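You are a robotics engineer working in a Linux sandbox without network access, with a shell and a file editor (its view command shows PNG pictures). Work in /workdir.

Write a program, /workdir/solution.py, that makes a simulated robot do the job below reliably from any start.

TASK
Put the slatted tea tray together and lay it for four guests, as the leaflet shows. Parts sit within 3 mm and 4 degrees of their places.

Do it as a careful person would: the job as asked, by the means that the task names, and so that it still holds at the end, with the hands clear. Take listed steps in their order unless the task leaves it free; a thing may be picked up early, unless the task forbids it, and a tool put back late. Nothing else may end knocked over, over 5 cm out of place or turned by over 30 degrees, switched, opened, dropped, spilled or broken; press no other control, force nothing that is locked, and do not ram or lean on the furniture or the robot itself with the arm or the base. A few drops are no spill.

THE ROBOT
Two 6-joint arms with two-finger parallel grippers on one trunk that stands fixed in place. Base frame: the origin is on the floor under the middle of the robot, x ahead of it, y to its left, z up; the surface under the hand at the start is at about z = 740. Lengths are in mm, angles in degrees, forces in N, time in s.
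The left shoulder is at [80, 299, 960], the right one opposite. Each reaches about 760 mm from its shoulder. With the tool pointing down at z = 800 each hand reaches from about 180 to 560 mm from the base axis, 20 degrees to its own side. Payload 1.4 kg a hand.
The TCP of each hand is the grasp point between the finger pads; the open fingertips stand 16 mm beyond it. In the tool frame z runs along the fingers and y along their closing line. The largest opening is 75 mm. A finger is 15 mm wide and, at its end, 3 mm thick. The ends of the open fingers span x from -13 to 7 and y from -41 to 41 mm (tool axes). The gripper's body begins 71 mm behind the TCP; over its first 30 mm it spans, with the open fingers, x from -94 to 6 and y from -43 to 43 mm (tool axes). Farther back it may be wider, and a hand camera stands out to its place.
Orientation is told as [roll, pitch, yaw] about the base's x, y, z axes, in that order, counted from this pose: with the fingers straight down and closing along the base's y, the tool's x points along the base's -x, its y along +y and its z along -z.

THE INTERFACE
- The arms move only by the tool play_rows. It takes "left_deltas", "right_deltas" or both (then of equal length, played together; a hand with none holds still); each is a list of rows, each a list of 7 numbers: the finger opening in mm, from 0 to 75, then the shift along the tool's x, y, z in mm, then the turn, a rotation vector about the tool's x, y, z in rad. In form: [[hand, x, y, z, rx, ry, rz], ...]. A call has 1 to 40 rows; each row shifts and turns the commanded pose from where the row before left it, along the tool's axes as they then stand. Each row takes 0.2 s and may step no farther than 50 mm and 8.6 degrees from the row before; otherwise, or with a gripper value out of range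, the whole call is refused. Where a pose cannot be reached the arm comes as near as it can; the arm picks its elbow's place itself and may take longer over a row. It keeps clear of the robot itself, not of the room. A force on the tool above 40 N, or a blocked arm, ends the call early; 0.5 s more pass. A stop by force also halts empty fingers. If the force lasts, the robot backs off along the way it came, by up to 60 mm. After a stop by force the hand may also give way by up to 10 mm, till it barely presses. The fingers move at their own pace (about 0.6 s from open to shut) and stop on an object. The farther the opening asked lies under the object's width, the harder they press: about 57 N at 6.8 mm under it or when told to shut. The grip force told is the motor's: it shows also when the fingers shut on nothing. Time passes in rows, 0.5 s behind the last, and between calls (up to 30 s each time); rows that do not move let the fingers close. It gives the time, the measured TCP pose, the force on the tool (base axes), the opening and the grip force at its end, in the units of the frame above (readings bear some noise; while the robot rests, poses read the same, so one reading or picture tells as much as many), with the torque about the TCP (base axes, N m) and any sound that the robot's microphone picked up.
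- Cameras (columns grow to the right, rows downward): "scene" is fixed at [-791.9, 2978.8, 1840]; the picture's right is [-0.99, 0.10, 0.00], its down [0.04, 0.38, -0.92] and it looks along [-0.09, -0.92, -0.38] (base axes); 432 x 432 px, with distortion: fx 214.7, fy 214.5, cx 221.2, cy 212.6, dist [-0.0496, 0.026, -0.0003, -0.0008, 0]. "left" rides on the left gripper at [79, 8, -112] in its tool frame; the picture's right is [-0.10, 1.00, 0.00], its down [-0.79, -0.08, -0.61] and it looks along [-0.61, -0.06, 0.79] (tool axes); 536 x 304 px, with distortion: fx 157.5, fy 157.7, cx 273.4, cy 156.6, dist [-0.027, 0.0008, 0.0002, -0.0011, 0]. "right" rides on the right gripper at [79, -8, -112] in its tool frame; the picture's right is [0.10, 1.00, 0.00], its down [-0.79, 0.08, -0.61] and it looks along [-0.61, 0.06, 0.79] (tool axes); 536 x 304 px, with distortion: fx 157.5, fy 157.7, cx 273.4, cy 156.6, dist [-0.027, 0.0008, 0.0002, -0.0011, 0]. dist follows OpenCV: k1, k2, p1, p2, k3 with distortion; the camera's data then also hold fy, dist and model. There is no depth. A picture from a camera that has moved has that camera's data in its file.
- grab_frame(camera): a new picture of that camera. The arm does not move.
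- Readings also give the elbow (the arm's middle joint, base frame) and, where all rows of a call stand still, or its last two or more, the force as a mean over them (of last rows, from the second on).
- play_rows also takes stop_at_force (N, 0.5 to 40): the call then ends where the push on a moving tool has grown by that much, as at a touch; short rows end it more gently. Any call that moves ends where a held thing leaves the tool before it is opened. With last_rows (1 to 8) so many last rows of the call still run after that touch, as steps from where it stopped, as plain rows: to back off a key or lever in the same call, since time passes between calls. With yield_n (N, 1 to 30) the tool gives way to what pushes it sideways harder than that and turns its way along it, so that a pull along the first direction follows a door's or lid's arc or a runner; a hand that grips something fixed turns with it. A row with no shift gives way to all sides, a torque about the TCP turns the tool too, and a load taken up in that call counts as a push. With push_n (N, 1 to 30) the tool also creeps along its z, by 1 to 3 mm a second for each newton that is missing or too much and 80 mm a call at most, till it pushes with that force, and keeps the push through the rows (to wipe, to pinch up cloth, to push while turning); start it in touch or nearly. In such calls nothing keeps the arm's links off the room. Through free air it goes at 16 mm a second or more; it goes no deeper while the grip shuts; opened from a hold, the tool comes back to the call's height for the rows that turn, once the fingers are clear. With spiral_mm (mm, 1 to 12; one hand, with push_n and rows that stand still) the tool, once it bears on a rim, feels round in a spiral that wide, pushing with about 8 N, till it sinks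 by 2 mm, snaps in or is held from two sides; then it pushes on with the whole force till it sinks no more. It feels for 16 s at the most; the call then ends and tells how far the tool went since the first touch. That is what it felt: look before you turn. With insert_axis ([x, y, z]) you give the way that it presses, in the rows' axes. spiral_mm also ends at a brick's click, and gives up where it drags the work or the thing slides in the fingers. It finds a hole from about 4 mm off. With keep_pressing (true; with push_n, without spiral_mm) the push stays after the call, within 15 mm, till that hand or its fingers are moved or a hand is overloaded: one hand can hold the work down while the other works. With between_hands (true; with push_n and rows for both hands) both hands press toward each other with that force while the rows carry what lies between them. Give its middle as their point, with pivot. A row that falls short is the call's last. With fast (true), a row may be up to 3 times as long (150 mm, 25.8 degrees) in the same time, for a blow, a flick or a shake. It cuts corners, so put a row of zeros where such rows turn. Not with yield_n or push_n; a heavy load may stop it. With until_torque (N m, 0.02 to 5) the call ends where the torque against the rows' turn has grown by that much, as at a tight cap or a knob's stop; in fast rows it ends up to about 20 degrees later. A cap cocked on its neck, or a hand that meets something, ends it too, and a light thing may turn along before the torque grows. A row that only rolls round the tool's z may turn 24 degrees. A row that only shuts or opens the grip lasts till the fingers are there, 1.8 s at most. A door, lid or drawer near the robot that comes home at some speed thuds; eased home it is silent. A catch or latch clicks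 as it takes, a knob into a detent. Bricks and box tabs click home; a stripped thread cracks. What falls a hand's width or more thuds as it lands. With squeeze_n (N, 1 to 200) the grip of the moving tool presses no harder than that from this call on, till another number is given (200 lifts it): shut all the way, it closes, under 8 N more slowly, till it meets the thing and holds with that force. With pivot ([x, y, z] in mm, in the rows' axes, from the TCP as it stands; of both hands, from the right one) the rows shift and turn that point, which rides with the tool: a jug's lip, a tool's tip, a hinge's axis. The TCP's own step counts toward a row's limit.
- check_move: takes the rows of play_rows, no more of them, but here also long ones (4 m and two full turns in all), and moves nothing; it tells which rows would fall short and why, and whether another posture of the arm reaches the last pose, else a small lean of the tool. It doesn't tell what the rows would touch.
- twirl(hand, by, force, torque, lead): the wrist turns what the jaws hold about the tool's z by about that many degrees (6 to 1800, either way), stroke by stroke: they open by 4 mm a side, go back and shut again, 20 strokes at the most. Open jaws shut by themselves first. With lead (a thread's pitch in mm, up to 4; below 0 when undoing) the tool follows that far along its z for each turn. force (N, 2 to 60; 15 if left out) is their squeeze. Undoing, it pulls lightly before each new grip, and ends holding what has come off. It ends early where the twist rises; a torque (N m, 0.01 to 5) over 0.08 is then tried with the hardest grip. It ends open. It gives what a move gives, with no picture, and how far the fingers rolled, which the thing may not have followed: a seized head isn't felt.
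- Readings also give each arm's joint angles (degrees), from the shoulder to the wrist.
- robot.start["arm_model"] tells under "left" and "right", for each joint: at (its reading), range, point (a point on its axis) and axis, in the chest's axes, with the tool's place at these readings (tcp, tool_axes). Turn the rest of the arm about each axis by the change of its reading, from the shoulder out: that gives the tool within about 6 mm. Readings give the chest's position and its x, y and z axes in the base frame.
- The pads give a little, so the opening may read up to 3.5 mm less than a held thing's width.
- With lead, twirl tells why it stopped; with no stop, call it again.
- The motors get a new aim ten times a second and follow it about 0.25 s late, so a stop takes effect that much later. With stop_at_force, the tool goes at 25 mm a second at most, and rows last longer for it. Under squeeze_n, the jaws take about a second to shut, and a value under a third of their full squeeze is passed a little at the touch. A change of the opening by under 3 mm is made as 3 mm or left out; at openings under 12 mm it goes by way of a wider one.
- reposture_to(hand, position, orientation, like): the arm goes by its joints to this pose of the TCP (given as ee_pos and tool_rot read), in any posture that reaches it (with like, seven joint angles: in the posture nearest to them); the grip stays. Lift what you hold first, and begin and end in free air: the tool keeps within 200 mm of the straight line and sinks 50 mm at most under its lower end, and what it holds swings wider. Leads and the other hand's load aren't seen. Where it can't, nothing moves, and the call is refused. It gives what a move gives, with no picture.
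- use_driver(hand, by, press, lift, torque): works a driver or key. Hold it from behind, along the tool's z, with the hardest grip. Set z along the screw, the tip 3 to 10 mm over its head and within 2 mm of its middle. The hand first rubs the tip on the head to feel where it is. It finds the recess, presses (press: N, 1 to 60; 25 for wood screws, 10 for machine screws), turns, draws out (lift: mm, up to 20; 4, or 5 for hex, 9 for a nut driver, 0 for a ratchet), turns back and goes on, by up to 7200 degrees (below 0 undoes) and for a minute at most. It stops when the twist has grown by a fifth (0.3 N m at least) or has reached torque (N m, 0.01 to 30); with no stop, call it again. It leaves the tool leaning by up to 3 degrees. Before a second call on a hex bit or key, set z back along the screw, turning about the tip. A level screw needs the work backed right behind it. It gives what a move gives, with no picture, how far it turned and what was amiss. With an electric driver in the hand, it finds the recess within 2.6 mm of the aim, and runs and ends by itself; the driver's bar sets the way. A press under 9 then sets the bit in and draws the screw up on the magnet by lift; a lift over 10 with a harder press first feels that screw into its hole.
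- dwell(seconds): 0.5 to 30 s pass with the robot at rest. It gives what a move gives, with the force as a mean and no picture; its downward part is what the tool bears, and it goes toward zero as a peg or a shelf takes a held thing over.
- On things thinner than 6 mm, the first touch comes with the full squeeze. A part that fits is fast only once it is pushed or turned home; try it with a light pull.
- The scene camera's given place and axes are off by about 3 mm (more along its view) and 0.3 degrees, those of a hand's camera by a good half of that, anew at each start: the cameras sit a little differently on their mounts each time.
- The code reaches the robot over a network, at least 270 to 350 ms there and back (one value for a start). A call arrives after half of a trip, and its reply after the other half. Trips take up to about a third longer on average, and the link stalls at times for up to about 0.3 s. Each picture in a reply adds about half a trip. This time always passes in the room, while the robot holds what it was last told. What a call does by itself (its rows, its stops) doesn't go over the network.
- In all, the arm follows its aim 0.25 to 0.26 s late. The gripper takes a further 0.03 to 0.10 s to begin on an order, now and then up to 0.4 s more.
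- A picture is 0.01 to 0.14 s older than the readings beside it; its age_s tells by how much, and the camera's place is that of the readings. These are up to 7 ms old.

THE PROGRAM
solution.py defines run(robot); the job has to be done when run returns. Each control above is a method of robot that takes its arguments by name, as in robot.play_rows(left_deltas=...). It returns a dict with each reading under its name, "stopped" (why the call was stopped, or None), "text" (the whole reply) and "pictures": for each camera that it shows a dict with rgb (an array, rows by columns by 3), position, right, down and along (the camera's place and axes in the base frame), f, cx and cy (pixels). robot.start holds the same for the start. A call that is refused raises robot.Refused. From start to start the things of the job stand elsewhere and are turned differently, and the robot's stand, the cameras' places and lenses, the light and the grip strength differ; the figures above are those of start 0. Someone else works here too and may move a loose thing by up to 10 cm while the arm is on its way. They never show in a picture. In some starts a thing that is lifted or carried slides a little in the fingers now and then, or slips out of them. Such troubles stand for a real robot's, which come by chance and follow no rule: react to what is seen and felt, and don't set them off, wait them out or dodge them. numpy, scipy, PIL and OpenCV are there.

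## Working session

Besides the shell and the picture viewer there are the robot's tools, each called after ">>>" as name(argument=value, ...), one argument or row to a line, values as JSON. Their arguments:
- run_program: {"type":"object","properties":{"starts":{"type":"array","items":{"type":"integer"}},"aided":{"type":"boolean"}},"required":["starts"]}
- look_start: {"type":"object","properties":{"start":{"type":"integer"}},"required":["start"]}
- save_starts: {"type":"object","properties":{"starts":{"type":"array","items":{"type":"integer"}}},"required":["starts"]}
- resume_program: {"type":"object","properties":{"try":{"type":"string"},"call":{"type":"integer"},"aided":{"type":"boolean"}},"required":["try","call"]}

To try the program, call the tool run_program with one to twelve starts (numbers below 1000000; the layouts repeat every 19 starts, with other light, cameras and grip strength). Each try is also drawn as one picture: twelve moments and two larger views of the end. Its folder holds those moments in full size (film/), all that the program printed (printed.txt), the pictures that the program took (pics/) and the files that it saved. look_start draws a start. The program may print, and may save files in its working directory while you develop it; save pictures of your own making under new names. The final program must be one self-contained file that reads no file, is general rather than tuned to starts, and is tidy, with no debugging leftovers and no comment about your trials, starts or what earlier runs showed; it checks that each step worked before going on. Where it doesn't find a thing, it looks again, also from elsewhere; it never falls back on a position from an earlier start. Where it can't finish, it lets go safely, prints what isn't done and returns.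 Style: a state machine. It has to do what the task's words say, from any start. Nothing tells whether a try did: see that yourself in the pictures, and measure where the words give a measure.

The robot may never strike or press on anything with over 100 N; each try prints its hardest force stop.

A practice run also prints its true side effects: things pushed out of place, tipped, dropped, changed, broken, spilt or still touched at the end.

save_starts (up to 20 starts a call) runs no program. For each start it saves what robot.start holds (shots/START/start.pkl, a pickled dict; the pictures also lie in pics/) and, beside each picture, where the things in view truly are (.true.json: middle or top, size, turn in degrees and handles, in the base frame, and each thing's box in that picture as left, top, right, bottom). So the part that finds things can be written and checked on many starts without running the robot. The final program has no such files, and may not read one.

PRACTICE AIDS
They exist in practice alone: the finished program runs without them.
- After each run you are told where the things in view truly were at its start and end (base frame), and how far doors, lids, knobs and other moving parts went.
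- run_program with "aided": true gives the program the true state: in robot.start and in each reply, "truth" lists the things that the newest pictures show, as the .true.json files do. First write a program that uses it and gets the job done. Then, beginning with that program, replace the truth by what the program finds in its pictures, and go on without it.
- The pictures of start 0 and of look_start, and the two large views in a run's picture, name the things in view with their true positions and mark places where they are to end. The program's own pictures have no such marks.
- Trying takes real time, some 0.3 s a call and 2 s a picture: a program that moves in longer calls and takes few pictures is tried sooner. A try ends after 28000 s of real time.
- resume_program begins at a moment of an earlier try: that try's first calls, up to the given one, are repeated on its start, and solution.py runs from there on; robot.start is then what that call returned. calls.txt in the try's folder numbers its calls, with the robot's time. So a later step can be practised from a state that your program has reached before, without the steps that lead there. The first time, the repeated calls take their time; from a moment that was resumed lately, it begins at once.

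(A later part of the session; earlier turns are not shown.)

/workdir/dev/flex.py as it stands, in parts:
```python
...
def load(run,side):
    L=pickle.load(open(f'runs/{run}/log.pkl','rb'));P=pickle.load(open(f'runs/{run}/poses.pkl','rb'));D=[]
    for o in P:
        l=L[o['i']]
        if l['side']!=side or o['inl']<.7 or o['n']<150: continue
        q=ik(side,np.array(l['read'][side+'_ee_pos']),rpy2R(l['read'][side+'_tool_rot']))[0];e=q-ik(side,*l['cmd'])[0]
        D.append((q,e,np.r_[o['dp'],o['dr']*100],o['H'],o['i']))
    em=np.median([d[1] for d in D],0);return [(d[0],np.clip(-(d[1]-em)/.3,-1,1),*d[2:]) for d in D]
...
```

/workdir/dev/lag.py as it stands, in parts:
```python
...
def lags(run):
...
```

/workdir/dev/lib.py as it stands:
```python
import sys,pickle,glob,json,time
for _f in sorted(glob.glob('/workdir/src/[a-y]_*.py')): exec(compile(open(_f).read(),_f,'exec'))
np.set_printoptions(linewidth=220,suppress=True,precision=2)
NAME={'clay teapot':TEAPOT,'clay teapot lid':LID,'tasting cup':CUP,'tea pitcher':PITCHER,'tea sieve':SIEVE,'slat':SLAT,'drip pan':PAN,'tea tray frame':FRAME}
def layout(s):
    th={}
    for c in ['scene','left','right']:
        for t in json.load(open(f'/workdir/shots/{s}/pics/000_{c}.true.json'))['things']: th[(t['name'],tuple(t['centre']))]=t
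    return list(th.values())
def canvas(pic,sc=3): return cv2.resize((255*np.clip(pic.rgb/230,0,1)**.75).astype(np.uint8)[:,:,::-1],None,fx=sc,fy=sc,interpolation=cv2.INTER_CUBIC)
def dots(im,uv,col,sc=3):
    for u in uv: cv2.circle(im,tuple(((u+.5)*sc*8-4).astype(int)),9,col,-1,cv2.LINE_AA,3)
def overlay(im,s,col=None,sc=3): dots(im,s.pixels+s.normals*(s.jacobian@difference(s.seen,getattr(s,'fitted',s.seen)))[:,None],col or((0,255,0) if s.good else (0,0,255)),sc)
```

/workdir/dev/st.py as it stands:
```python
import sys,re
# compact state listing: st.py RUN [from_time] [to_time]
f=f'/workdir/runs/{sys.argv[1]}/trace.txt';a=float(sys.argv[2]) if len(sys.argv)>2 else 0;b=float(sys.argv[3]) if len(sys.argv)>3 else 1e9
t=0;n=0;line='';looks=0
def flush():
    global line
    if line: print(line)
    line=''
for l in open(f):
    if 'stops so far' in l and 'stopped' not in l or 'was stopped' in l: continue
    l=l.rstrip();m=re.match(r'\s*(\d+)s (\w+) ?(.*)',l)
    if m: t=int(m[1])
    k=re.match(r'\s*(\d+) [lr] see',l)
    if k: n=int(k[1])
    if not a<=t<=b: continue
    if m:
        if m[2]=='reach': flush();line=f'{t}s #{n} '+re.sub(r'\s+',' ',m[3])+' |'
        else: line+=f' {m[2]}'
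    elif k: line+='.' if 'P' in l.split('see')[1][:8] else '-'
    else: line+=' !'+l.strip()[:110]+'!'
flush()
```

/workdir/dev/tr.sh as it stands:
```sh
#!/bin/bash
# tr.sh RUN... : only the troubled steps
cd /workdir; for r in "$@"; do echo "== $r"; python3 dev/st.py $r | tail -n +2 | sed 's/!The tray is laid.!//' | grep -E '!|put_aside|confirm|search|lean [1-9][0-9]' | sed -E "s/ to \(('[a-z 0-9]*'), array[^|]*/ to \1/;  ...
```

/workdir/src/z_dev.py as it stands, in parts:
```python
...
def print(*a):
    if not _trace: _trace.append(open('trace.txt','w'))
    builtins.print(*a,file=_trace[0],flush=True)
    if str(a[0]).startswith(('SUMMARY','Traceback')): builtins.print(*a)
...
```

```bash
cd /workdir/dev; python3 lag.py 028_start113 938 1182 | awk 'NR<16 || NR%6==0' | cut -c1-130; python3 - <<'E'
import pickle
L=pickle.load(open('/workdir/runs/028_start113/log.pkl','rb'))['log']
L=[l for l in L if not isinstance(l[2],str)]
for n in (870,872,941,943): print(n,L[n-1][2]['text'][:700].split('left_ee_pos')[0]); 
print(L[942][2]['text'][-600:])
E
```

```text
939 play l cmd [-15.4  64.4  23.7  85.5  97.  -50.9] lag [ -1.8  -3.6   5.5 -15.7  -1.9  26.2] low [23.7 80.3] STOP LIM
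940 repo l cmd [-17.2  60.8  29.2  69.9  95.1 -24.6] lag [ 0.   1.3 -0.4  0.4  0.1 -0. ] low [29.2 69.9]  
941 repo l cmd [-17.1  59.5  23.7  78.1  95.2 -24.6] lag [-0.1 -0.5  6.8 -8.6 -0.1  0. ] low [23.7 78.1]  
943 play l cmd [ -9.5  26.7  75.2  73.2  89.4 -84.7] lag [-0.6  2.8  3.5 -6.9  0.4 -0. ] low [30.5 73.2]  LIM
945 play l cmd [ -9.5  25.9  86.5  63.4  89.4 -85.8] lag [-0.6  3.8  2.2 -6.8  0.4 -0.1] low [79.1 63.4]  LIM
947 play l cmd [ -9.9  24.7  84.6  65.5  89.3 -85.4] lag [-0.2  3.7  3.6 -7.5  0.4 -0.3] low [84.6 63.8]  LIM
948 play l cmd [ -9.8  25.   86.8  63.5  89.2 -85.3] lag [-0.3  3.5  2.4 -7.1  0.3 -0.4] low [86.8 63.5]  LIM
950 play l cmd [ -9.8  24.4  84.8  65.6  89.1 -86.1] lag [-0.3  3.6  4.1 -8.   0.2  0.1] low [84.8 64.4]  LIM
951 play l cmd [ -9.8  26.   84.9  63.8  89.2 -86.1] lag [-0.3  2.1  3.5 -7.2  0.3 -0. ] low [84.9 63.8]  LIM
953 play l cmd [ -9.8  24.4  85.1  65.7  89.2 -86.3] lag [-0.3  3.6  3.  -7.8  0.2  0.2] low [85.1 65.7]  LIM
954 play l cmd [ -9.8  26.   87.   63.8  90.2 -86.4] lag [-0.3  2.4  1.6 -6.5 -0.3 -0.1] low [86.5 63.8]  LIM
956 play l cmd [ -9.7  27.   90.1  59.7  89.2 -85.9] lag [-0.2  3.1  1.  -6.3  0.5 -0.4] low [88.  59.7]  LIM
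958 play l cmd [ -9.7  25.2  88.5  61.5  89.1 -86.4] lag [-0.3  4.4  2.6 -7.1  0.4 -0. ] low [88.5 60.9]  LIM
959 play l cmd [ -9.6  25.6  90.8  59.5  89.  -86.5] lag [-0.4  4.   1.7 -7.1  0.3 -0.1] low [90.8 59.5]  LIM
961 play l cmd [ -9.8  24.8  88.3  61.7  89.9 -86. ] lag [-0.3  4.6  2.5 -7.1 -0.4 -0.4] low [88.3 60.6]  LIM
965 play l cmd [ -9.9  23.3  84.4  67.1  89.1 -86.1] lag [-0.1  3.7  3.9 -7.9  0.3 -0.1] low [84.4 61.4]  LIM
975 play l cmd [ -8.8  26.5  87.4  62.2  91.7 -78. ] lag [-0.3  2.4  1.9 -6.7  0.3 -0.2] low [86.8 62.2]  LIM
984 play l cmd [ -8.7  24.9  82.2  66.7  91.6 -78.2] lag [-0.3  3.4  3.9 -7.9  0.3 -0.2] low [82.2 66.7]  LIM
995 play l cmd [-21.1  58.9  29.3  74.5  73.  -52.3] lag [-0.  -0.1  6.9 -8.8  0.   0.2] low [29.3 60.3]  LIM
1006 play l cmd [ -11.3   57.4   46.8   70.2   99.9 -104.3] lag [-0.5  3.4 -1.9 -4.3 -0.6  0.1] low [38.8 67.1]  LIM
1016 play l cmd [ -11.3   56.8   53.9   61.6   99.9 -104.7] lag [-0.6  5.5 -2.7 -4.2 -0.5  0.1] low [53.9 61.6]  LIM
1025 play l cmd [ -11.4   58.9   56.2   57.    99.2 -104.9] lag [-0.4  5.  -4.2 -3.2  0.6 -0. ] low [56.2 57. ]  LIM
1035 play l cmd [-18.3  54.7  61.6  42.1 101.2  37. ] lag [-0.   5.7 -3.8 -2.9  0.2  0.4] low [60.1 42.1]  LIM
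1044 play l cmd [-18.9  52.1  55.9  49.5 101.9  36.8] lag [ 0.2  5.3 -0.5 -4.9 -0.3  0.3] low [55.9 44.8]  LIM
1054 play l cmd [ -6.5  -0.5 133.6  23.5  75.6 -34.4] lag [-0.2  6.4  1.3 -9.3  0.7 -0.4] low [133.6  22.3]  LIM
1063 play l cmd [ -6.3  -2.2 134.6  22.7  75.9 -34.8] lag [ -0.7   6.7   2.  -10.3  -0.3  -0.7] low [134.6  22.1]  LIM
1074 play l cmd [ -5.4  -3.  131.6  27.7  77.2 -34.4] lag [ -0.7   7.2   3.5 -10.9  -0.5  -0.6] low [131.6  25. ]  LIM
1083 play l cmd [ -5.7  -2.9 130.4  29.2  76.5 -34.4] lag [ -0.5   6.9   3.7 -11.    0.4  -0.6] low [130.4  27.1]  LIM
1093 play l cmd [ -5.1   0.  130.9  28.6  77.  -34.1] lag [ -0.6   5.9   2.2 -10.4   0.4  -0.4] low [130.8  28.6]  LIM
1102 play l cmd [ -5.3   0.5 130.   29.1  76.9 -34.2] lag [-0.7  5.8  2.1 -9.8  0.3 -0.6] low [129.7  29.1]  LIM
1113 play l cmd [ -5.4   2.3 131.1  26.2  77.7 -34. ] lag [-0.7  6.   1.1 -8.9 -0.2 -0.9] low [129.9  26.2]  LIM
1123 play l cmd [ -5.5  -3.4 124.6  37.1  76.9 -34.8] lag [ -0.5   5.3   4.6 -10.7   0.   -0.4] low [124.6  37.1]  LIM
1135 play l cmd [-19.    5.9 122.   49.   79.9  85.5] lag [ 0.3  6.4  1.8 -9.8 -0.5  0.2] low [121.5  48.1]  LIM
1144 play l cmd [-19.   10.1 125.5  41.9  79.8  85.6] lag [ 0.1  5.8  0.8 -8.8 -0.5  0.2] low [124.2  41.9]  LIM
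1153 play l cmd [-18.4   9.  126.5  41.6  79.8  85.4] lag [-0.3  5.8  1.  -9.3 -0.4  0.5] low [126.1  41.6]  LIM
1163 play l cmd [-16.8   8.7 124.7  43.5  81.4  87.6] lag [-0.2  5.6  1.1 -9.2 -0.2 -0.3] low [124.3  43.5]  LIM
1174 play l cmd [-17.3  10.6 125.3  41.7  80.9  87. ] lag [ 0.3  5.3  0.6 -8.2  0.2  0.5] low [124.6  41.7]  LIM
870 time: 1266.0

872 time: 1268.7

941 time: 1385.0

943 time: 1391.3

: 35.6
left_grasp_force: 0.0
left_joint angles: [-10.1, 29.6, 0.0, 78.8, 66.2, 89.9, -84.8]
left_elbow: [208.1, 326.0, 1189.9]
right_ee_pos: [191.6, -507.0, 1002.7]
right_tool_rot: [3.3, 0.9, -60.8]
right_force: [0.2, 0.7, 0.5]
right_torque: [-0.01, 0.0, 0.0]
right_grip_width: 75.0
right_grasp_force: 0.0
right_joint angles: [-60.0, 4.6, 0.0, 94.9, 81.4, 86.7, 0.9]
right_elbow: [81.0, -336.1, 1222.9]
left joints allow a turn about the tool's z of: [30.0, -210.0]
chest position: [0.0, 0.0, 960.2]
chest axes: [[1.0, 0.0, 0.0], [0.0, 1.0, 0.0], [0.0, 0.0, 1.0]]
stops so far: 7, the hardest at 40 N
```

```bash
cd /workdir/dev; python3 - <<'E'
from lag import *
np.set_printoptions(linewidth=220,suppress=True,precision=1)
for d in sorted(glob.glob('/workdir/runs/02[5678]*')):
    if 'start113' in d: continue
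    try: R=lags(d.split('/')[-1])
    except Exception as e: print(d,e);continue
    for r in R:
        lag=r['q']-r['cmd']
        if (np.abs(lag).max()>3.7 or r['stop']): print(d[-12:],r['n'],r['name'][:4],'cmd',r['cmd'],'lag',lag,'low',r['low'][2:4],'STOP'*r['stop'],r['F'] if r['stop'] else '')
E
```

```text
s/025_start1 44 play cmd [-19.2  14.5 128.8  39.5  89.3  70.3] lag [-18.9  23.  -45.1  22.2   0.8 -93.8] low [77.7 39.5] STOP [-0.1, 1.0, -0.5]
s/025_start1 459 play cmd [  5.   22.1 111.   47.9  90.6 -24.6] lag [ 21.9  17.8 -21.6   5.   -0.6  63. ] low [79.5 47.9] STOP [0.1, 0.1, -0.7]
s/025_start1 520 play cmd [-70.4  53.   68.6  54.1  58.9 -76.3] lag [ 0.4  1.2  0.2 -1.2 -0.1  0.1] low [68.6 54.1] STOP [-0.1, 2.0, 0.6]
/025_start11 287 play cmd [ -2.6  11.9 122.7  35.8  95.3  24.4] lag [-34.7  40.3 -59.1  22.2  -9.8 -71.9] low [49.1 35.8] STOP [0.1, -0.9, -2.0]
/025_start13 500 play cmd [25.1 45.5 77.7 57.4 90.  37. ] lag [-0.2  0.8  0.2  0.1  0.2  0.4] low [77.7 55.1] STOP [-3.8, 2.3, 0.3]
/025_start14 903 play cmd [  2.6  61.6  35.2  93.3 114.   26.1] lag [ 0.2 -2.3  7.5 -6.   0.5 -0.3] low [35.2 88.9]  
/025_start14 909 play cmd [  3.   62.5  31.7  94.4 114.   26.4] lag [-0.  -2.3  8.8 -7.   0.5 -0.2] low [31.7 89.2]  
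/025_start14 915 play cmd [  5.9  66.8  29.   93.3 120.2  15.7] lag [-0.2 -2.1  7.5 -6.2 -0.5  0.3] low [29.  88.1]  
/025_start14 921 play cmd [  8.8  69.   28.7  94.1 125.4   5.9] lag [-0.  -1.6  7.1 -7.  -0.5  0.7] low [28.7 89.3]  
/025_start14 927 play cmd [  9.   69.3  23.7  93.5 124.3   6.9] lag [-0.1  0.4  6.6 -7.1  0.5 -0.2] low [23.7 88.6]  
/025_start14 933 play cmd [  8.   71.5  23.7  94.2 125.5   5.2] lag [ 0.1 -3.9 10.4 -7.6 -0.5 -0.3] low [23.7 88.7]  
/025_start14 935 play cmd [  8.   70.6  23.7  95.7 125.5   5.2] lag [ 0.1 -5.6 13.3 -8.9 -0.4 -0.7] low [23.7 89.3]  
/025_start14 942 play cmd [ 4.4 43.9 62.8 73.  90.  19.6] lag [-0.  -2.2  3.8 -2.6  0.4 -0.4] low [62.8 59.7]  
s/025_start2 677 play cmd [ -7.   61.6  45.3  72.   91.  -98.3] lag [-0.4 -2.7  3.8 -1.1  0.6  0.5] low [45.3 72. ]  
s/025_start3 236 play cmd [ 65.4  64.2  44.2  68.6  78.9 -86.2] lag [-0.3  1.6 -0.9  0.7 -0.2 -0.2] low [44.2 63.9] STOP [-3.1, 4.4, -1.2]
s/025_start3 530 play cmd [26.4 67.9 26.2 85.6 70.6 70.9] lag [ 0.3 -1.   1.2 -7.5 -0.4 -0.2] low [26.2 77.9]  
s/025_start3 620 play cmd [ 36.6  64.9  36.3  69.9  88.5 -10.6] lag [ 0.2 -0.6  4.5 -2.3  0.1  0.1] low [36.3 69.9]  
s/025_start3 623 play cmd [ 36.6  67.7  36.5  69.7  88.5 -10.6] lag [ 0.3 -2.5  4.  -2.3  0.2  0.2] low [36.5 69.7]  
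s/025_start3 632 play cmd [37.5 75.3 23.7 79.8 89.9 -9.9] lag [-0.1 -1.4  3.3 -4.1 -0.3 -0.4] low [23.7 76.4]  
s/025_start4 324 play cmd [ -0.9  20.7 127.5  24.1  86.6  -0.6] lag [-0.2 -3.1 -1.3  4.   0.4  0.8] low [126.   24.1]  
s/026_start0 438 play cmd [-37.   44.6  79.1  24.7  94.2   6.7] lag [-0.3  0.6 -0.1 -0.   0.2 -0.3] low [63.9 24.7] STOP [-1.9, -1.6, -1.0]
s/026_start7 405 play cmd [ 15.7  59.   57.4  63.3  88.7 105. ] lag [-0.2  1.1  0.2 -0.2  0.2  0. ] low [57.4 59. ] STOP [-0.7, -0.9, -0.7]
s/026_start7 489 play cmd [ 31.5  58.6  65.9  58.5 126.4  92.7] lag [ -1.3   4.3 -19.  -16.8 -26.4 -67.7] low [45.5 28.8] STOP [1.8, -1.2, 0.8]
027_start105 177 play cmd [ 34.9  42.4  88.   46.8  90.7 -53.1] lag [ 0.2  0.7  0.8 -0.6 -0.1  0.1] low [88.  42.2] STOP [-0.3, 0.5, 0.3]
027_start105 666 play cmd [-31.4  68.1  36.2  73.   91.2 105. ] lag [ 0.  -0.4  3.8 -2.3 -0.2 -0. ] low [36.2 67.8]  
027_start106 45 play cmd [ 20.5  18.1 132.3  29.4  91.2 -71.6] lag [ 0.3 -1.8 -1.1  3.8 -0.3  0. ] low [131.1  29.4]  
027_start106 48 play cmd [ 22.   17.5 133.2  28.3  92.6 -70.3] lag [ 0.  -2.  -1.2  4.5 -0.2 -0.3] low [132.3  28.3]  
027_start106 496 play cmd [58.8 65.1 39.2 75.3 89.5 96.6] lag [-0.5 -2.9  4.9 -1.8 -0.  -0.6] low [39.2 66.7]  
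027_start107 627 play cmd [-33.5  73.3  44.2  61.5  70.6 101.4] lag [-1.2 -2.9  3.9 -2.1  0.2  0.1] low [44.2 61.5]  
027_start107 628 play cmd [-33.5  68.   43.1  65.8  70.6 101.4] lag [-1.1 -0.8  4.2 -2.3  0.4  0.2] low [43.1 61.6]  
028_start116 115 play cmd [ 38.6  43.1  87.3  48.4  90.9 -59.2] lag [-0.2  0.6  0.2  0.  -0.2 -0.3] low [87.3 43.8] STOP [-0.1, 0.3, -2.4]
028_start117 377 play cmd [ 32.2  75.1  23.8  77.3  87.6 -15.6] lag [-0.  -2.4  4.3 -2.4 -0.1  0.1] low [23.7 77.3]  
028_start118 174 play cmd [ 24.7  51.1  72.2  55.5  88.6 -62.1] lag [-0.2  0.7  0.1  0.1 -0.6 -0.2] low [72.2 51.1] STOP [0.1, 0.5, 0.0]
028_start123 394 play cmd [  7.   31.5  95.3  51.3  89.2 -82.6] lag [19.1  8.7 -8.6  0.9  0.6  4. ] low [79.6 51.3] STOP [2.3, -1.9, -0.4]
028_start146 360 play cmd [  2.9  21.8 111.4  49.2  87.8 -42.3] lag [-44.3  30.8 -42.6  13.    0.9 112.4] low [62.1 49.2] STOP [-0.7, -0.5, 0.3]
```

```bash
cd /workdir; dev/tr.sh 028_start117 028_start123 028_start116 | cut -c1-250; python3 dev/st.py 028_start117 | cut -c1-200 | head -50
```

```text
== 028_start117
46s #25 drip pan left fam 0 at [636 181 740. ] lean 0 tilt 30 to 'drip pan'|. grasp.. carry.. set_down.... put_aside carry.. set_aside.. check..
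1758s #1145 cup 4 right fam 0 at [689 -13 739] lean 1 tilt 58 to 'table'|. grasp- !grasp: the cup is not where it was! recover.
1770s #1152 cup 4 right fam 0 at [689 -13 739] lean 1 tilt 58 to 'table'|. grasp- !grasp: the cup is not where it was! recover.
1833s #1191 cup 4 left fam 0 at [ 304. -102 740] lean 0 tilt 0 to 'cup 4'|. grasp.. carry.. set_down..... check.. inspect.. finish  
== 028_start123
142s #86 slat 2 left fam 0 at [442. 115 740. ] lean 0 tilt 0 to 'slat 2'|. confirm.
377s #234 slat 6 right fam 2 at [646 54 739] lean 0 tilt 45 to 'table'|. grasp...... !grasp: the fingers closed to 0 mm on the slat! recover. confirm.
603s #374 pitcher left fam 0 at [394 15 740. ] lean 0 tilt 0 to 'pitcher'|. grasp..... carry. !the held thing left the tool! recover search-----
1108s #713 cup 4 left fam 0 at [614 531 739] lean 0 tilt 30 to 'cup 4'|. grasp....... carry.. set_down... check.. inspect.. finish  
== 028_start116
163s #98 slat 2 left fam 0 at [390 73 740] lean 0 tilt 0 to 'slat 2'|. grasp..... !the held thing left the tool! recover search-----
488s #319 slat 6 left fam 1 at [238 306 740] lean 0 tilt 0 to 'table'|. grasp... carry. put_aside carry.. set_aside... check..
1153s #762 cup 4 left fam 0 at [456 72 740. ] lean 0 tilt 0 to 'cup 4'|. grasp.. carry.. set_down...... check.. inspect.. finish  
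 survey------------
46s #25 drip pan left fam 0 at [636.2 181.3 740. ] lean 0 tilt 30 to ('drip pan', array([465.2, 13.1])) |. grasp.. carry.. set_down.... put_aside carry.. set_aside.. check..
108s #61 drip pan left fam 0 at [635.9 194.4 740.1] lean 0 tilt 30 to ('drip pan', array([465.3, 10.6])) |. grasp.... carry.. set_down...... check..
160s #99 slat 1 left fam 0 at [ 223.7 -202.2 740. ] lean 0 tilt 10 to ('slat 1', array([538.4, 80.3])) |. grasp...... carry.. set_down..... feel_in......... check....
260s #168 slat 1 left fam 0 at [543.2 72.6 780.9] lean 6 tilt 26 to ('slat 1', array([537.7, 78.9])) |. grasp.... carry.. set_down....... feel_in. check..
325s #212 slat 2 right fam 0 at [ 328.8 -183.7 740.3] lean 1 tilt 1 to ('table', array([ 305., -165.])) |. grasp... carry.. set_aside.. check..
366s #237 slat 2 left fam 0 at [ 305.2 -164.7 740. ] lean 0 tilt 20 to ('slat 2', array([509.8, 52.2])) |. grasp...... carry.. set_down....... check..
437s #286 slat 3 right fam 0 at [ 340.2 -247.5 740.1] lean 1 tilt 1 to ('table', array([ 275., -165.])) |. grasp.. carry.. set_aside.. check..
474s #308 slat 3 left fam 0 at [ 272.8 -166.1 740. ] lean 0 tilt 10 to ('slat 3', array([480.4, 25.4])) |. grasp........ carry.. set_down....... feel_in......... feel_in. check..
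606s #388 slat 4 right fam 0 at [ 408.3 -283.9 740. ] lean 1 tilt 1 to ('slat 4', array([452.3, -2.5])) |. grasp.. carry.. set_down....... feel_in......... feel_in. check..
693s #450 slat 5 right fam 0 at [ 447.1 -419.4 739.8] lean 1 tilt 10 to ('slat 5', array([422.6, -28.9])) |. grasp... carry.. set_down.. feel_in......... feel_in......... check....
802s #524 slat 5 right fam 0 at [426.4 -34. 782.9] lean 4 tilt 4 to ('slat 5', array([422.8, -29.5])) |. grasp.... carry.. set_down...... check..
849s #563 slat 6 right fam 0 at [ 197. -125.4 740.5] lean 0 tilt 20 to ('slat 6', array([393.4, -56.9])) |. grasp.. carry-. set_down....... feel_in...... feel_in......... check..
950s #636 pitcher right fam 0 at [ 392.9 -473.8 739.3] lean 1 tilt 1 to ('pitcher', array([446.3, -54.4])) |.
955s #638 pitcher right fam 0 at [ 393. -474. 739.3] lean 1 tilt 1 to ('pitcher', array([446.2, -54.5])) |. grasp.... carry.. set_down..... check..
1013s #674 teapot left fam 2 at [796.2 289.6 739.8] lean 1 tilt 57 to ('table', array([575., 225.])) |. grasp... carry.. set_aside.... check..
1058s #705 teapot left fam 0 at [577.2 224.9 740. ] lean 0 tilt 30 to ('teapot', array([532.8, 28. ])) |.
1066s #707 teapot left fam 0 at [577.5 224.7 740. ] lean 0 tilt 20 to ('table', array([575., 225.])) |. grasp.... carry.. set_aside.... check..
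1114s #740 teapot left fam 0 at [573.5 224.6 740. ] lean 0 tilt 30 to ('teapot', array([532.7, 27.9])) |. grasp... carry.. set_down................ check....
1199s #804 teapot left fam 0 at [530.2 27.9 788.4] lean 0 tilt 30 to ('teapot', array([532.8, 28. ])) |. grasp.... carry.. set_down.... check..
1250s #837 sieve right fam 0 at [ 236.1 -384. 740.3] lean 0 tilt 0 to ('sieve', array([446.3, -53. ])) |. grasp... carry.. set_down.... check..
1303s #868 lid left fam 0 at [691.9 348.1 739.7] lean 0 tilt 38 to ('table', array([635., 315.])) |. grasp..... carry.. set_aside.. check..
1345s #899 lid left fam 0 at [634.3 314.1 740. ] lean 0 tilt 30 to ('lid', array([532.8, 27. ])) |. grasp..... carry.. set_down................... check..
1445s #974 cup 1 right fam 0 at [ 517.4 -203.7 739.7] lean 1 tilt 1 to ('table', array([ 305., -105.])) |. grasp.. carry.. set_aside.. check..
1485s #996 cup 1 left fam 0 at [ 304.9 -104.8 740. ] lean 0 tilt 0 to ('cup 1', array([500.1, 110.2])) |. grasp.. carry.. set_down....... check..
1550s #1034 cup 2 right fam 0 at [ 579.6 -162.6 739.7] lean 1 tilt 20 to ('cup 2', array([455. , 67.5])) |. grasp...... carry.. set_down.. check....
1623s #1074 cup 2 left fam 0 at [456. 70. 788.8] lean 0 tilt 0 to ('cup 2', array([455.3, 67.7])) |. grasp.. carry.. set_down.. check..
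1662s #1095 cup 3 right fam 0 at [623.6 -85.5 739.7] lean 1 tilt 39 to ('table', array([ 305., -105.])) |. grasp... carry.. set_aside... check..
1711s #1123 cup 3 left fam 0 at [ 310.5 -100. 740.1] lean 0 tilt 0 to ('cup 3', array([410.6, 25.1])) |. grasp.. carry.. set_down.. check..
1758s #1145 cup 4 right fam 0 at [689.2 -13.6 739.6] lean 1 tilt 58 to ('table', array([ 305., -105.])) |. grasp- !grasp: the cup is not where it was! recover.
1770s #1152 cup 4 right fam 0 at [689.3 -13.4 739.6] lean 1 tilt 58 to ('table', array([ 305., -105.])) |. grasp- !grasp: the cup is not where it was! recover.
1779s #1158 cup 4 right fam 1 at [689.4 -13.3 739.6] lean 1 tilt 58 to ('table', array([ 305., -105.])) |. grasp----- carry-. set_aside--- check..
1833s #1191 cup 4 left fam 0 at [ 304. -102.4 740.1] lean 0 tilt 0 to ('cup 4', array([365.5, -17.4])) |. grasp.. carry.. set_down..... check.. inspect.. finish !The tray is laid.! !SUMMARY troubles 2
```

```bash
cd /workdir; awk '/^ *[0-9]+s/{t=$1+0} (t>=46 && t<=325)' runs/028_start117/trace.txt | grep -v grasp | cut -c1-150 | sed 's/inhand.*//' ; cd dev; python3 lag.py 028_start117 30 50 | cut -c1-110
```

```text
    46s reach drip pan left fam 0 at [636.2 181.3 740. ] lean 0 tilt 30 to ('drip pan', array([465.2,  13.1]))
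    61s carry width 5.7
     34 l see  4F P1.00   
     37 l see  5  P0.67   est [ 2.2 -3.9 49.1] yaw -0.2 lean 1.2 TRUE [ 0.  -2.8 46.7] yaw 0.0 tilt 1 
    75s set_down 
     39 l see  5F P0.76   est [ 1.1 -5.8 36.7] yaw 0.2 lean 1.2 TRUE [-2.1 -3.5 33.7] yaw 1.0 tilt 1 
     42 l see  4  P0.79   est [ 0.2  0.3 43.9] yaw -0.1 lean 0.5 TRUE [-2.1  2.1 40.7] yaw 1.0 tilt 0 
     44 l see  5F P0.95   est [ 1.3  2.6 32.4] yaw 0.3 lean 0.6 TRUE [-2.1  4.9 28.7] yaw 0.0 tilt 1 
     47 l see  5F P0.94   est [ 1.   2.6 32.2] yaw 0.4 lean 0.9 TRUE [-2.1  4.9 28.7] yaw 0.0 tilt 1 
    89s put_aside 
    89s carry width 5.7
     49 l see  5  P0.66   
     51 l see  7F P0.99   est [-4.4 -0.2 35.9] yaw 0.3 lean 1.5 
    95s set_aside 
     53 l see  5F P1.00   est [-1.7  1.4  6.7] yaw 0.2 lean 0.8 
     55 l see  4F P1.00   est [1.2 0.4 0.8] yaw 0.2 lean 0.1 
   104s check width 15.7
     59 l see  6F P1.00 ['cup']  est [ 1.3 -0.   0.1] yaw 0.2 lean 0.0 M[636.1 194.4 752.6] L0 T[640.0, 208.0, 752.0] -28.0 0
     61 l see  8F P1.00   est [ 1.1 -0.1  0.1] yaw 0.2 lean 0.0 M[635.9 194.4 752.6] L0 T[640.0, 208.0, 752.0] -28.0 0
   108s reach drip pan left fam 0 at [635.9 194.4 740.1] lean 0 tilt 30 to ('drip pan', array([465.3,  10.6]))
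   127s carry width 5.7
     76 l see  8F P1.00   
     78 l see  4  P0.54   est [ 0.7 -0.2 51.1] yaw 0.1 lean 0.7 TRUE [-0.7  0.7 48.7] yaw 0.0 tilt 1 
   133s set_down 
     80 l see  4  P0.98   est [ 0.1 -2.1 38.8] yaw 0.1 lean 0.7 TRUE [-1.4  0.  35.7] yaw 0.0 tilt 0 
     83 l see  4  P0.97   est [ 0.4  1.  43.8] yaw -0.2 lean 0.1 TRUE [-1.4  2.8 39.7] yaw 0.0 tilt 1 
     85 l see  5F P0.99   est [ 0.4  0.2 18.4] yaw 0.4 lean 0.7 TRUE [-0.7  2.1 14.7] yaw 0.0 tilt 1 
     88 l see  5F P0.99   est [ 0.4  1.4 22.8] yaw 0.0 lean 0.0 TRUE [-2.1  3.5 18.7] yaw 0.0 tilt 1 
     91 l see  5F P1.00   est [-0.6  0.2 17.7] yaw 0.2 lean 0.1 TRUE [-2.8  1.4 13.7] yaw 0.0 tilt 1 
     93 l see  4F P1.00 ['cup']  est [-0.5 -1.2  3.5] yaw -0.3 lean 0.6 TRUE [-2.1  0.7  0.7] yaw 0.0 tilt 0 
   156s check width 15.7
     97 l see  6F P1.00   est [-1.6 -2.1  0.1] yaw -0.4 lean 0.0 TRUE [-2.1  0.7 -0.3] yaw 0.0 tilt 0 M[465.4  13.7 760.7] L0 T[476.0, 22.0, 760.0] 45
     99 l see  7F P1.00   est [-0.9 -2.   0.2] yaw -0.6 lean 0.0 TRUE [-2.1  0.7 -0.3] yaw 0.0 tilt 0 M[465.3  13.3 760.9] L0 T[476.0, 22.0, 760.0] 45
   160s reach slat 1 left fam 0 at [ 223.7 -202.2  740. ] lean 0 tilt 10 to ('slat 1', array([538.4,  80.3]))
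   191s carry width 29.2
    120 l see  8  P1.00   
    122 l see  9F P0.94   est [-1.6 -0.6 43.3] yaw -0.6 lean 0.8 TRUE [-1.8  7.1 43. ] yaw 0.0 tilt 0 
   197s set_down 
    124 l see 10F P0.93   est [-2.  -0.3 18. ] yaw -0.0 lean 0.6 TRUE [-1.8  7.1 17. ] yaw 0.0 tilt 1 
    127 l see 10F P0.87   est [-1.8 -0.8 15.4] yaw 0.4 lean 0.0 TRUE [-2.5  6.4 14. ] yaw 1.0 tilt 1 
    130 l see 10F P0.96   est [-0.5  0.8 18.3] yaw -0.0 lean 0.2 TRUE [-0.4  8.5 17. ] yaw 0.0 tilt 2 
    133 l see 10F P0.92   est [ 0.1 -0.5 17. ] yaw 0.0 lean 0.1 TRUE [-0.4  7.1 15. ] yaw 0.0 tilt 2 
    135 l see  8F P0.75   est [-1.   3.6  4.7] yaw -0.1 lean 1.6 TRUE [-1.8 11.3  8. ] yaw 0.0 tilt 4 
   213s feel_in 
    137 l see  8F P0.63   est [-0.4  3.1  1.4] yaw -0.3 lean 1.9 TRUE [-1.1 10.6  6. ] yaw 0.0 tilt 6 
    139 l see 10F P1.00   est [-0.4  2.2 22. ] yaw -0.6 lean 2.0 TRUE [-1.1  9.2 26. ] yaw 0.0 tilt 5 
    141 l see 10F P0.90   est [-1.5 -0.1 17.5] yaw 0.2 lean 0.7 TRUE [-3.2  7.1 21. ] yaw 1.0 tilt 4 
    144 l see 10F P0.90   est [-0.8 -0.3 13.7] yaw 0.2 lean 0.4 TRUE [-1.8  7.1 17. ] yaw 1.0 tilt 3 
    147 l see 10F P0.95   est [-0.4  0.5 18.4] yaw 0.1 lean 0.6 TRUE [-1.8  7.1 22. ] yaw 1.0 tilt 3 
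    150 l see 10F P0.90   est [ 1.5 -0.5 13.7] yaw -0.0 lean 0.5 TRUE [ 0.3  6.4 17. ] yaw 1.0 tilt 2 
    153 l see 10F P0.95   est [-0.6  2.6 17.5] yaw -0.0 lean 0.6 TRUE [-1.8  9.9 20. ] yaw 1.0 tilt 3 
    156 l see 10F P0.89   est [-0.4  1.5 17.7] yaw -0.1 lean 0.4 TRUE [-1.8  8.5 20. ] yaw 1.0 tilt 3 
    158 l see  8F P0.74   est [-0.3  1.3  2.1] yaw 0.0 lean 0.7 TRUE [-1.8  8.5  7. ] yaw 1.0 tilt 5 
   248s check width 32.1
    162 l see 11F P0.86   est [0.1 4.3 7.2] yaw 1.8 lean 5.2 TRUE [1.  9.9 3. ] yaw 2.0 tilt 7 M[540.1  75.5 789.6] L5 T[551.0, 85.0, 785.0] 47.0 7
    164 l see 11F P1.00   est [0.3 5.1 7.4] yaw 1.8 lean 5.7 TRUE [1.  9.9 3. ] yaw 2.0 tilt 7 M[540.6  74.9 789.8] L6 T[551.0, 85.0, 785.0] 47.0 7
    166 l see  6F P1.00   est [0.5 8.  4.7] yaw 2.0 lean 6.9 TRUE [1.  9.9 3. ] yaw 2.0 tilt 7 M[542.1  73.  787. ] L7 T[551.0, 85.0, 785.0] 47.0 7
    168 l see  9F P0.98   est [0.4 8.4 4.5] yaw 2.0 lean 6.5 TRUE [1.  9.9 3. ] yaw 2.0 tilt 7 M[542.6  72.9 786.8] L6 T[551.0, 85.0, 785.0] 47.0 7
   260s reach slat 1 left fam 0 at [543.2  72.6 780.9] lean 6 tilt 26 to ('slat 1', array([537.7,  78.9]))
   280s carry width 28.9
    183 l see  9F P0.98   est [ 2.5  4.  33.4] yaw 2.4 lean 6.2 TRUE [ 2.4  5.7 32. ] yaw 2.0 tilt 7 
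    185 l see  9F P0.95   est [-1.5 -1.  34.1] yaw 0.1 lean 0.2 TRUE [-2.5  0.7 33. ] yaw 0.0 tilt 1 
   283s set_down 
    187 l see  9F P1.00   est [-0.1 -0.7 14.4] yaw -0.1 lean 0.4 TRUE [-0.4  1.4 13. ] yaw 0.0 tilt 1 
    190 l see  9F P1.00   est [-0.2 -1.4 14.6] yaw -0.1 lean 0.3 TRUE [-0.4  0.  14. ] yaw 0.0 tilt 1 
    193 l see  8F P1.00   est [-0.3  0.6 13.6] yaw 0.1 lean 0.4 TRUE [-1.1  2.1 13. ] yaw 0.0 tilt 0 
    196 l see  9F P1.00   est [-0.7  1.1 20.3] yaw -0.1 lean 0.4 TRUE [-1.1  2.1 19. ] yaw 0.0 tilt 0 
    199 l see  9F P1.00   est [-0.1  2.6 20.8] yaw -0.0 lean 0.4 TRUE [-0.4  4.2 20. ] yaw 0.0 tilt 1 
    202 l see  9F P1.00   est [ 1.8 -3.  10.8] yaw 0.1 lean 1.4 TRUE [ 1.  -1.4  9. ] yaw 0.0 tilt 2 
    204 l see  9F P1.00   est [ 1.3 -3.   7. ] yaw 0.2 lean 3.3 TRUE [ 0.3 -0.7  6. ] yaw 0.0 tilt 4 
   305s feel_in 
    206 l see  8F P1.00   est [-0.1 -0.2  1. ] yaw -0.2 lean 0.1 TRUE [-0.4  1.4  0. ] yaw 0.0 tilt 0 
   315s check width 31.9
    210 l see 10F P1.00   est [ 0.6 -0.4  1.3] yaw -0.0 lean 0.4 TRUE [0.3 0.7 0. ] yaw 0.0 tilt 0 M[537.6  78.6 783.5] L1 T[546.0, 92.0, 782.0] 45.0 
    212 l see 10F P1.00   est [ 0.9 -0.4  1.3] yaw 0.0 lean 0.5 TRUE [0.3 0.7 0. ] yaw 0.0 tilt 0 M[537.5  78.6 783.5] L1 T[546.0, 92.0, 782.0] 45.0 0
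   325s reach slat 2 right fam 0 at [ 328.8 -183.7  740.3] lean 1 tilt 1 to ('table', array([ 305., -165.]))
30 play l cmd [  5.4  72.1  42.7  43.9  68.8 -44.5] lag [ 0.2 -0.8 -0.1  0.2 -0.2 -0. ] low [41.7 43.9]  LIM
32 play l cmd [  5.4  72.1  42.7  43.9  68.8 -44.5] lag [ 0.1 -0.5 -0.1 -0.1 -0.1 -0. ] low [42.7 43.9]  LIM
33 play l cmd [  5.4  68.8  38.6  49.8  68.8 -44.5] lag [ 0.1  1.5  2.2 -0.5 -0.1 -0.1] low [38.6 45.1]  LIM
35 play l cmd [ 29.6  61.6  26.7  82.2 102.4  41.3] lag [-0.3  1.1  1.4 -0.4 -0.7 -0.4] low [23.7 52.4]  LIM
36 play l cmd [ 41.6  56.6  58.3  62.9 119.1  84. ] lag [-0.1 -0.9  0.8 -0.4 -1.1 -0.4] low [27.7 62.9]  LIM
38 play l cmd [ 41.8  58.5  55.8  63.4 120.   84.4] lag [-0.2 -0.2  1.6 -0.2 -1.2 -0.2] low [55.8 63.4]  LIM
40 play l cmd [ 41.8  56.6  53.9  65.1 120.3  83.8] lag [-0.3  1.5  2.1 -0.8 -1.4  0.1] low [53.9 64.3]  LIM
41 play l cmd [ 41.8  56.6  55.6  63.5 120.2  84.3] lag [-0.3  1.6  0.   0.4 -1.4 -0.3] low [55.6 63.5]  LIM
43 play l cmd [ 41.9  60.2  58.5  59.  120.6  84.5] lag [-0.1 -0.9 -1.7  2.4 -1.3 -0.1] low [56.2 59. ]  LIM
45 play l cmd [ 41.4  59.9  57.5  60.4 119.1  83.4] lag [ 0.1 -0.8 -0.3  0.7  0.2  0.7] low [57.5 60.4]  LIM
46 play l cmd [ 41.3  60.5  58.2  59.1 119.1  83.4] lag [ 0.2 -1.5 -0.6  1.5  0.1  0.7] low [57.3 59.1]  LIM
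48 play l cmd [ 41.3  56.2  52.7  66.2 119.1  83.4] lag [ 0.1  1.6  1.5 -0.7 -0.2  0.1] low [52.7 61.8]  LIM
50 play l cmd [  6.6  58.5  60.6  31.6  79.6 -21.7] lag [0.2 0.  0.2 1.3 0.7 0.3] low [40.3 31.6]  LIM
```

```bash
cd /workdir; awk '/^ *[0-9]+s/{t=$1+0} (t>=160 && t<=191)' runs/028_start117/trace.txt | cut -c1-170; awk '/^ *[0-9]+s/{t=$1+0} (t>=474 && t<=949)' runs/028_start117/trace.txt | grep -v 'grasp \[' | sed 's/ inhand \[\([^]]*\)\]/ H[\1]/; s/ M\[.*//; s/see //; s/  */ /g' | cut -c1-130 | awk 'NR%2==0 || /^ *[0-9]+s/'
```

```text
   160s reach slat 1 left fam 0 at [ 223.7 -202.2  740. ] lean 0 tilt 10 to ('slat 1', array([538.4,  80.3]))
    101 l see  7  P1.00   grasp [ 6.  -3.7 51.4  1.2 -0.5  0.6] M[ 224.1 -202.   746.1] L0 T[236.0, -198.0, 746.0] -44.0 0
   169s grasp 
    103 l see  7  P1.00   grasp [ 4.1 -0.1 17.1  0.3 -0.3  0. ] M[ 224.5 -202.   746.1] L0 T[236.0, -198.0, 746.0] -44.0 0
    106 l see  7  P0.97   grasp [ 3.8 -2.  18.2  0.5 -0.3 -0.3] M[ 224.7 -201.9  746.1] L0 T[236.0, -198.0, 746.0] -44.0 0
    109 l see  7  P0.95   grasp [ 0.9 -0.4 10.4 -0.1 -0.4  0.2] M[ 224.9 -201.8  746.1] L0 T[236.0, -198.0, 746.0] -44.0 0
    112 l see  7  P1.00   grasp [ 3.5  0.1 14.5  0.   0.3 -0.1] M[ 225.1 -201.7  746.2] L0 T[236.0, -198.0, 746.0] -44.0 0
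    114 l see  8  P1.00   grasp [-0.2  2.2  0.2 -0.5 -0.3  0.2] M[ 225.3 -201.7  746.1] L0 T[236.0, -198.0, 746.0] -44.0 0
    117 l see  7  P1.00   grasp [ 0.6 -1.2 -0.2  0.4  0.3 -0. ] M[ 225.5 -201.5  746.1] L0 T[236.0, -198.0, 746.0] -44.0 0
   191s carry width 29.2
    120 l see  8  P1.00   inhand [-0.8  0.1  0.4 -0.3  0.9 -0.3]
    122 l see  9F P0.94   est [-1.6 -0.6 43.3] yaw -0.6 lean 0.8 TRUE [-1.8  7.1 43. ] yaw 0.0 tilt 0 inhand [-0.9 -0.   0.5 -0.5  0.7 -0.2]
 474s reach slat 3 left fam 0 at [ 272.8 -166.1 740. ] lean 0 tilt 10 to ('slat 3', array([480.4, 25.4]))
 481s grasp 
 511s carry width 29.2
 336 l 5 P0.91 H[ 1.2 -0.1 -0.8 0.1 0.1 0.1]
 518s set_down 
 343 l 9F P1.00 est [-1. 0.4 15.5] yaw -0.1 lean 0.1 TRUE [-1.9 3.5 15. ] yaw 0.0 tilt 0 H[ 1.1 -0.3 -0.6 -0.1 -0.1 0.1]
 349 l 9F P1.00 est [-1.2 2.4 18.6] yaw -0.0 lean 0.6 TRUE [-1.9 4.9 18. ] yaw 0.0 tilt 1 H[ 1.1 -0.4 -0.5 -0.1 0. 0.1]
 355 l 9F P1.00 est [ 0.2 1.4 15.1] yaw -0.1 lean 0.3 TRUE [-0.5 4.9 14. ] yaw 0.0 tilt 1 H[ 1. -0.3 -0.5 -0.1 -0.1 0. ]
 540s feel_in 
 361 l 8F P0.90 est [-0.4 5. 29.8] yaw 0.3 lean 4.0 TRUE [-1.2 7.1 29. ] yaw 0.0 tilt 4 H[-0.4 -0.2 -0.8 0. 5.2 0.1]
 366 l 9F P0.90 est [-0.4 0.9 17.1] yaw 0.1 lean 1.2 TRUE [-0.5 2.1 16. ] yaw 0.0 tilt 2 H[-0.5 -0.2 -0.7 0.2 6.2 0.1]
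 372 l 8F P0.94 est [ 1. -3.6 15.8] yaw -0.1 lean 0.6 TRUE [ 0.2 -2.8 15. ] yaw 0.0 tilt 1 H[-0.6 -0.2 -0.7 0.3 6.6 0.1]
 378 l 8F P1.00 est [ 2.3 -5.9 9.8] yaw -0.2 lean 2.1 TRUE [ 1.6 -4.2 9. ] yaw 0.0 tilt 2 H[-0.6 -0.1 -0.6 0.3 3.8 0.1]
 580s feel_in 
 591s check width 32.1
 388 l 10F P1.00 est [-0.2 -0.9 1.5] yaw 0.0 lean 0.9 TRUE [-0.5 0.7 0. ] yaw 0.0 tilt 0
 606s reach slat 4 right fam 0 at [ 408.3 -283.9 740. ] lean 1 tilt 1 to ('slat 4', array([452.3, -2.5]))
 610s grasp 
 620s carry width 29.2
 398 r 6F P0.91 H[ 0.2 -0. 0.9 -1. -0.1 0. ]
 625s set_down 
 405 r 8F P0.98 est [ 2.2 -0.3 10.1] yaw -0.1 lean 0.8 TRUE [ 1.9 -0.7 10. ] yaw 0.0 tilt 0 H[-0.2 -0.2 0.9 -1. 0.1 0.1]
 411 r 9F P0.98 est [-0.7 0.6 19.9] yaw -0.2 lean 0.5 TRUE [-0.9 0.7 20. ] yaw 0.0 tilt 1 H[-0.2 -0.2 0.9 -1.1 -0.2 0.1]
 417 r 9F P0.96 est [-4.9 1.4 22.4] yaw 0.1 lean 1.0 TRUE [-5.2 2.1 22. ] yaw 0.0 tilt 2 H[-0.2 -0.2 0.8 -1. 0.3 0.1]
 647s feel_in 
 423 r 9F P1.00 est [-2.7 0.5 29.3] yaw -0.0 lean 1.8 TRUE [-2.3 0.7 29. ] yaw 0.0 tilt 3 H[-0.7 -0.3 0.4 -1. 3.4 0.1]
 428 r 9F P1.00 est [ 0.8 -0.6 13.8] yaw -0.0 lean 0.4 TRUE [ 0.5 -0.7 14. ] yaw 0.0 tilt 1 H[-0.6 -0.3 0.4 -1. 3.4 0.1]
 434 r 9F P1.00 est [-0.3 0.2 19.3] yaw -0.1 lean 0.3 TRUE [-0.2 0. 20. ] yaw 0.0 tilt 1 H[-0.6 -0.3 0.3 -0.9 3.4 0.1]
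 440 r 9F P1.00 est [-1.1 1. 18.5] yaw 0.1 lean 0.3 TRUE [-0.9 0.7 19. ] yaw 0.0 tilt 1 H[-0.6 -0.3 0.3 -0.9 3.4 0.1]
 679s feel_in 
 688s check width 32.1
 450 r 9F P1.00 est [ 0.5 -0.7 0.8] yaw -0.0 lean 0.3 TRUE [ 0.5 -0.7 0. ] yaw 0.0 tilt 0
 693s reach slat 5 right fam 0 at [ 447.1 -419.4 739.8] lean 1 tilt 10 to ('slat 5', array([422.6, -28.9]))
 698s grasp 
 711s carry width 29.2
 462 r 4 P0.96 H[-3.4 0.2 1.6 0.6 2. 1.1]
 717s set_down 
 468 r 9F P0.97 est [-2.6 -0. 5.6] yaw -0.0 lean 0.7 TRUE [-2. 5.7 9. ] yaw -1.0 tilt 2 H[-3.2 0.1 1.4 0.2 2.5 0.8]
 722s feel_in 
 470 r 9F P1.00 est [-4.7 -1.2 5.3] yaw -0.2 lean 1.0 TRUE [-4.1 4.9 9. ] yaw -1.0 tilt 3 H[-3.3 0.1 1.4 -0. 2.2 0.8]
 474 r 9F P1.00 est [-0.6 -2.7 14.3] yaw 0.0 lean 0.1 TRUE [ 0.1 3.5 18. ] yaw -1.0 tilt 2 H[-3.3 0.1 1.1 0.1 2.7 0.8]
 480 r 9F P1.00 est [-0.5 -0.1 17. ] yaw -0.1 lean 0.2 TRUE [ 0.1 6.4 20. ] yaw -1.0 tilt 2 H[-3.3 0.1 1.1 0.1 2.8 0.7]
 486 r 9F P1.00 est [ 3.1 1.4 19.1] yaw -0.2 lean 2.3 TRUE [ 2.2 7.1 20. ] yaw 0.0 tilt 2 H[-3.2 0.1 1.3 -0.2 5.1 0.3]
 491 r 9F P1.00 est [1.6 0.3 5.7] yaw 0.3 lean 0.3 TRUE [2.2 5.7 9. ] yaw 0.0 tilt 2 H[-3. 0.1 1.5 -0.1 5.5 0.6]
 753s feel_in 
 493 r 9F P1.00 est [-0.5 0. 3.3] yaw 0.0 lean 0.7 TRUE [0.8 5.7 8. ] yaw -1.0 tilt 4 H[-3.3 0.1 1.5 0.1 6.1 0.8]
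 497 r 9F P1.00 est [-0.4 0.2 17. ] yaw 0.2 lean 0.2 TRUE [ 0.1 6.4 22. ] yaw -1.0 tilt 4 H[-3.3 0.1 1.5 0.2 6.3 0.8]
 503 r 9F P1.00 est [-1. 0.5 18.5] yaw -0.2 lean 0.3 TRUE [ 0.1 6.4 23. ] yaw -1.0 tilt 4 H[-3.4 0.1 1.5 0.3 6.4 0.8]
 509 r 9F P1.00 est [ 1.7 -0.2 14.5] yaw 0.1 lean 0.2 TRUE [ 2.2 5.7 19. ] yaw -1.0 tilt 3 H[-3.4 0.1 1.6 0.4 6.4 0.8]
 514 r 9F P1.00 est [-0.8 -0.6 0.6] yaw 0.2 lean 0.2 TRUE [0.1 4.9 6. ] yaw -1.0 tilt 5 H[-3.3 0.1 1.6 0.4 6.6 0.8]
 788s check width 32.1
 518 r 9F P1.00 est [0.5 1.1 5.7] yaw -0.5 lean 3.9 TRUE [0.1 4.9 6. ] yaw -1.0 tilt 5
 522 r 10F P0.94 est [0.6 5.5 6.2] yaw -0.5 lean 4.6 TRUE [0.1 4.9 6. ] yaw -1.0 tilt 5
 802s reach slat 5 right fam 0 at [426.4 -34. 782.9] lean 4 tilt 4 to ('slat 5', array([422.8, -29.5]))
 805s grasp 
 821s carry width 29.2
 541 r 10F P0.95 est [-0.4 -0.2 35.7] yaw 0.2 lean 0.5 TRUE [ 0.1 -0.7 36. ] yaw 0.0 tilt 1 H[-0.5 -0. 0.9 0.6 4.5 0.2]
 823s set_down 
 543 r 9F P1.00 est [ 1.6 -0.6 11.3] yaw -0.0 lean 0.7 TRUE [ 1.5 -0.7 12. ] yaw 0.0 tilt 2 H[-0.4 -0. 0.8 0.6 4.4 0.1]
 549 r 9F P0.98 est [-0.7 0.8 16.8] yaw -0.2 lean 0.3 TRUE [ 0.1 0.7 17. ] yaw 0.0 tilt 1 H[-0.4 -0. 0.8 0.6 4.2 0.2]
 555 r 9F P0.98 est [ 0.4 0.1 17.8] yaw -0.1 lean 0.1 TRUE [ 0.8 0. 18. ] yaw 0.0 tilt 1 H[-0.4 -0. 0.8 0.6 4.2 0.1]
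 846s check width 32.1
 563 r 11F P1.00 est [ 0.3 0.2 -0.3] yaw -0.1 lean 0.5 TRUE [0.8 0. 0. ] yaw 0.0 tilt 0
 849s reach slat 6 right fam 0 at [ 197. -125.4 740.5] lean 0 tilt 20 to ('slat 6', array([393.4, -56.9]))
 854s grasp 
 864s carry width 29.2
 572 r 3F -- H[ 1.3 -0. 1.9 0. 0.4 -0. ]
 869s set_down 
 579 r 11F P0.89 est [-1.8 1.5 17.6] yaw -0.3 lean 0.5 TRUE [-1.7 0.7 18. ] yaw 0.0 tilt 1 H[ 1.9 0.2 1.9 0.1 -0.5 -0. ]
 585 r 11F P0.89 est [-1.1 -0.9 17.4] yaw 0.1 lean 0.5 TRUE [-0.3 -2.1 18. ] yaw 0.0 tilt 1 H[ 2. 0.2 2. 0.3 -0.5 0.1]
 591 r 11F P0.87 est [ 0.8 -0.6 14.9] yaw -0.0 lean 0.2 TRUE [ 1.1 -2.1 15. ] yaw 0.0 tilt 1 H[ 2.1 0.2 1.9 0.4 -0.7 0.1]
 891s feel_in 
 597 r 11F P0.94 est [ 3.5 -3. 22. ] yaw -0.5 lean 3.5 TRUE [ 3.9 -3.5 23. ] yaw -1.0 tilt 3 H[ 1.7 0.2 2.4 0.4 -3.6 0.1]
 602 r 11F P0.87 est [ 1.1 -0.9 17.3] yaw 0.1 lean 0.5 TRUE [ 1.1 -2.1 18. ] yaw 0.0 tilt 1 H[ 2. 0.2 2.6 0.5 -3.9 0.2]
 607 r 11F P1.00 est [-0.2 -3.3 6.5] yaw 0.2 lean 2.3 TRUE [-0.3 -3.5 8. ] yaw 0.0 tilt 3 H[ 1.9 0.2 2.7 0.6 -5.3 0.2]
 912s feel_in 
 609 r 11F P0.91 est [-1. -4.1 5.8] yaw -0.1 lean 4.1 TRUE [-1. -4.2 6. ] yaw 0.0 tilt 4 H[ 1.8 0.3 3.2 0.5 -8. 0.3]
 613 r 11F P0.84 est [-0.7 0.3 17.8] yaw -0.1 lean 0.2 TRUE [-0.3 0.7 18. ] yaw 0.0 tilt 0 H[ 1.6 0.2 3.5 0.5 -8.5 0.3]
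 619 r 11F P0.86 est [-0.3 -0.6 17.6] yaw 0.3 lean 0.1 TRUE [-0.3 -0.7 17. ] yaw 0.0 tilt 0 H[ 1.4 0.2 3.7 0.5 -8.5 0.4]
 625 r 11F P0.86 est [-0.7 -0.6 17.3] yaw 0.0 lean 0.1 TRUE [-0.3 -0.7 17. ] yaw 0.0 tilt 0 H[ 1.2 0.2 3.7 0.4 -8.6 0.3]
 630 r 11F P0.93 est [-0.4 -1.1 0.5] yaw 0.0 lean 0.1 TRUE [-0.3 -0.7 0. ] yaw 0.0 tilt 0 H[ 1.2 0.2 3.8 0.4 -8.3 0.3]
 946s check width 32.1
 634 r 10F P1.00 est [-0.4 -0.4 0.7] yaw -0.1 lean 0.4 TRUE [-0.3 -0.7 0. ] yaw 0.0 tilt 0
```

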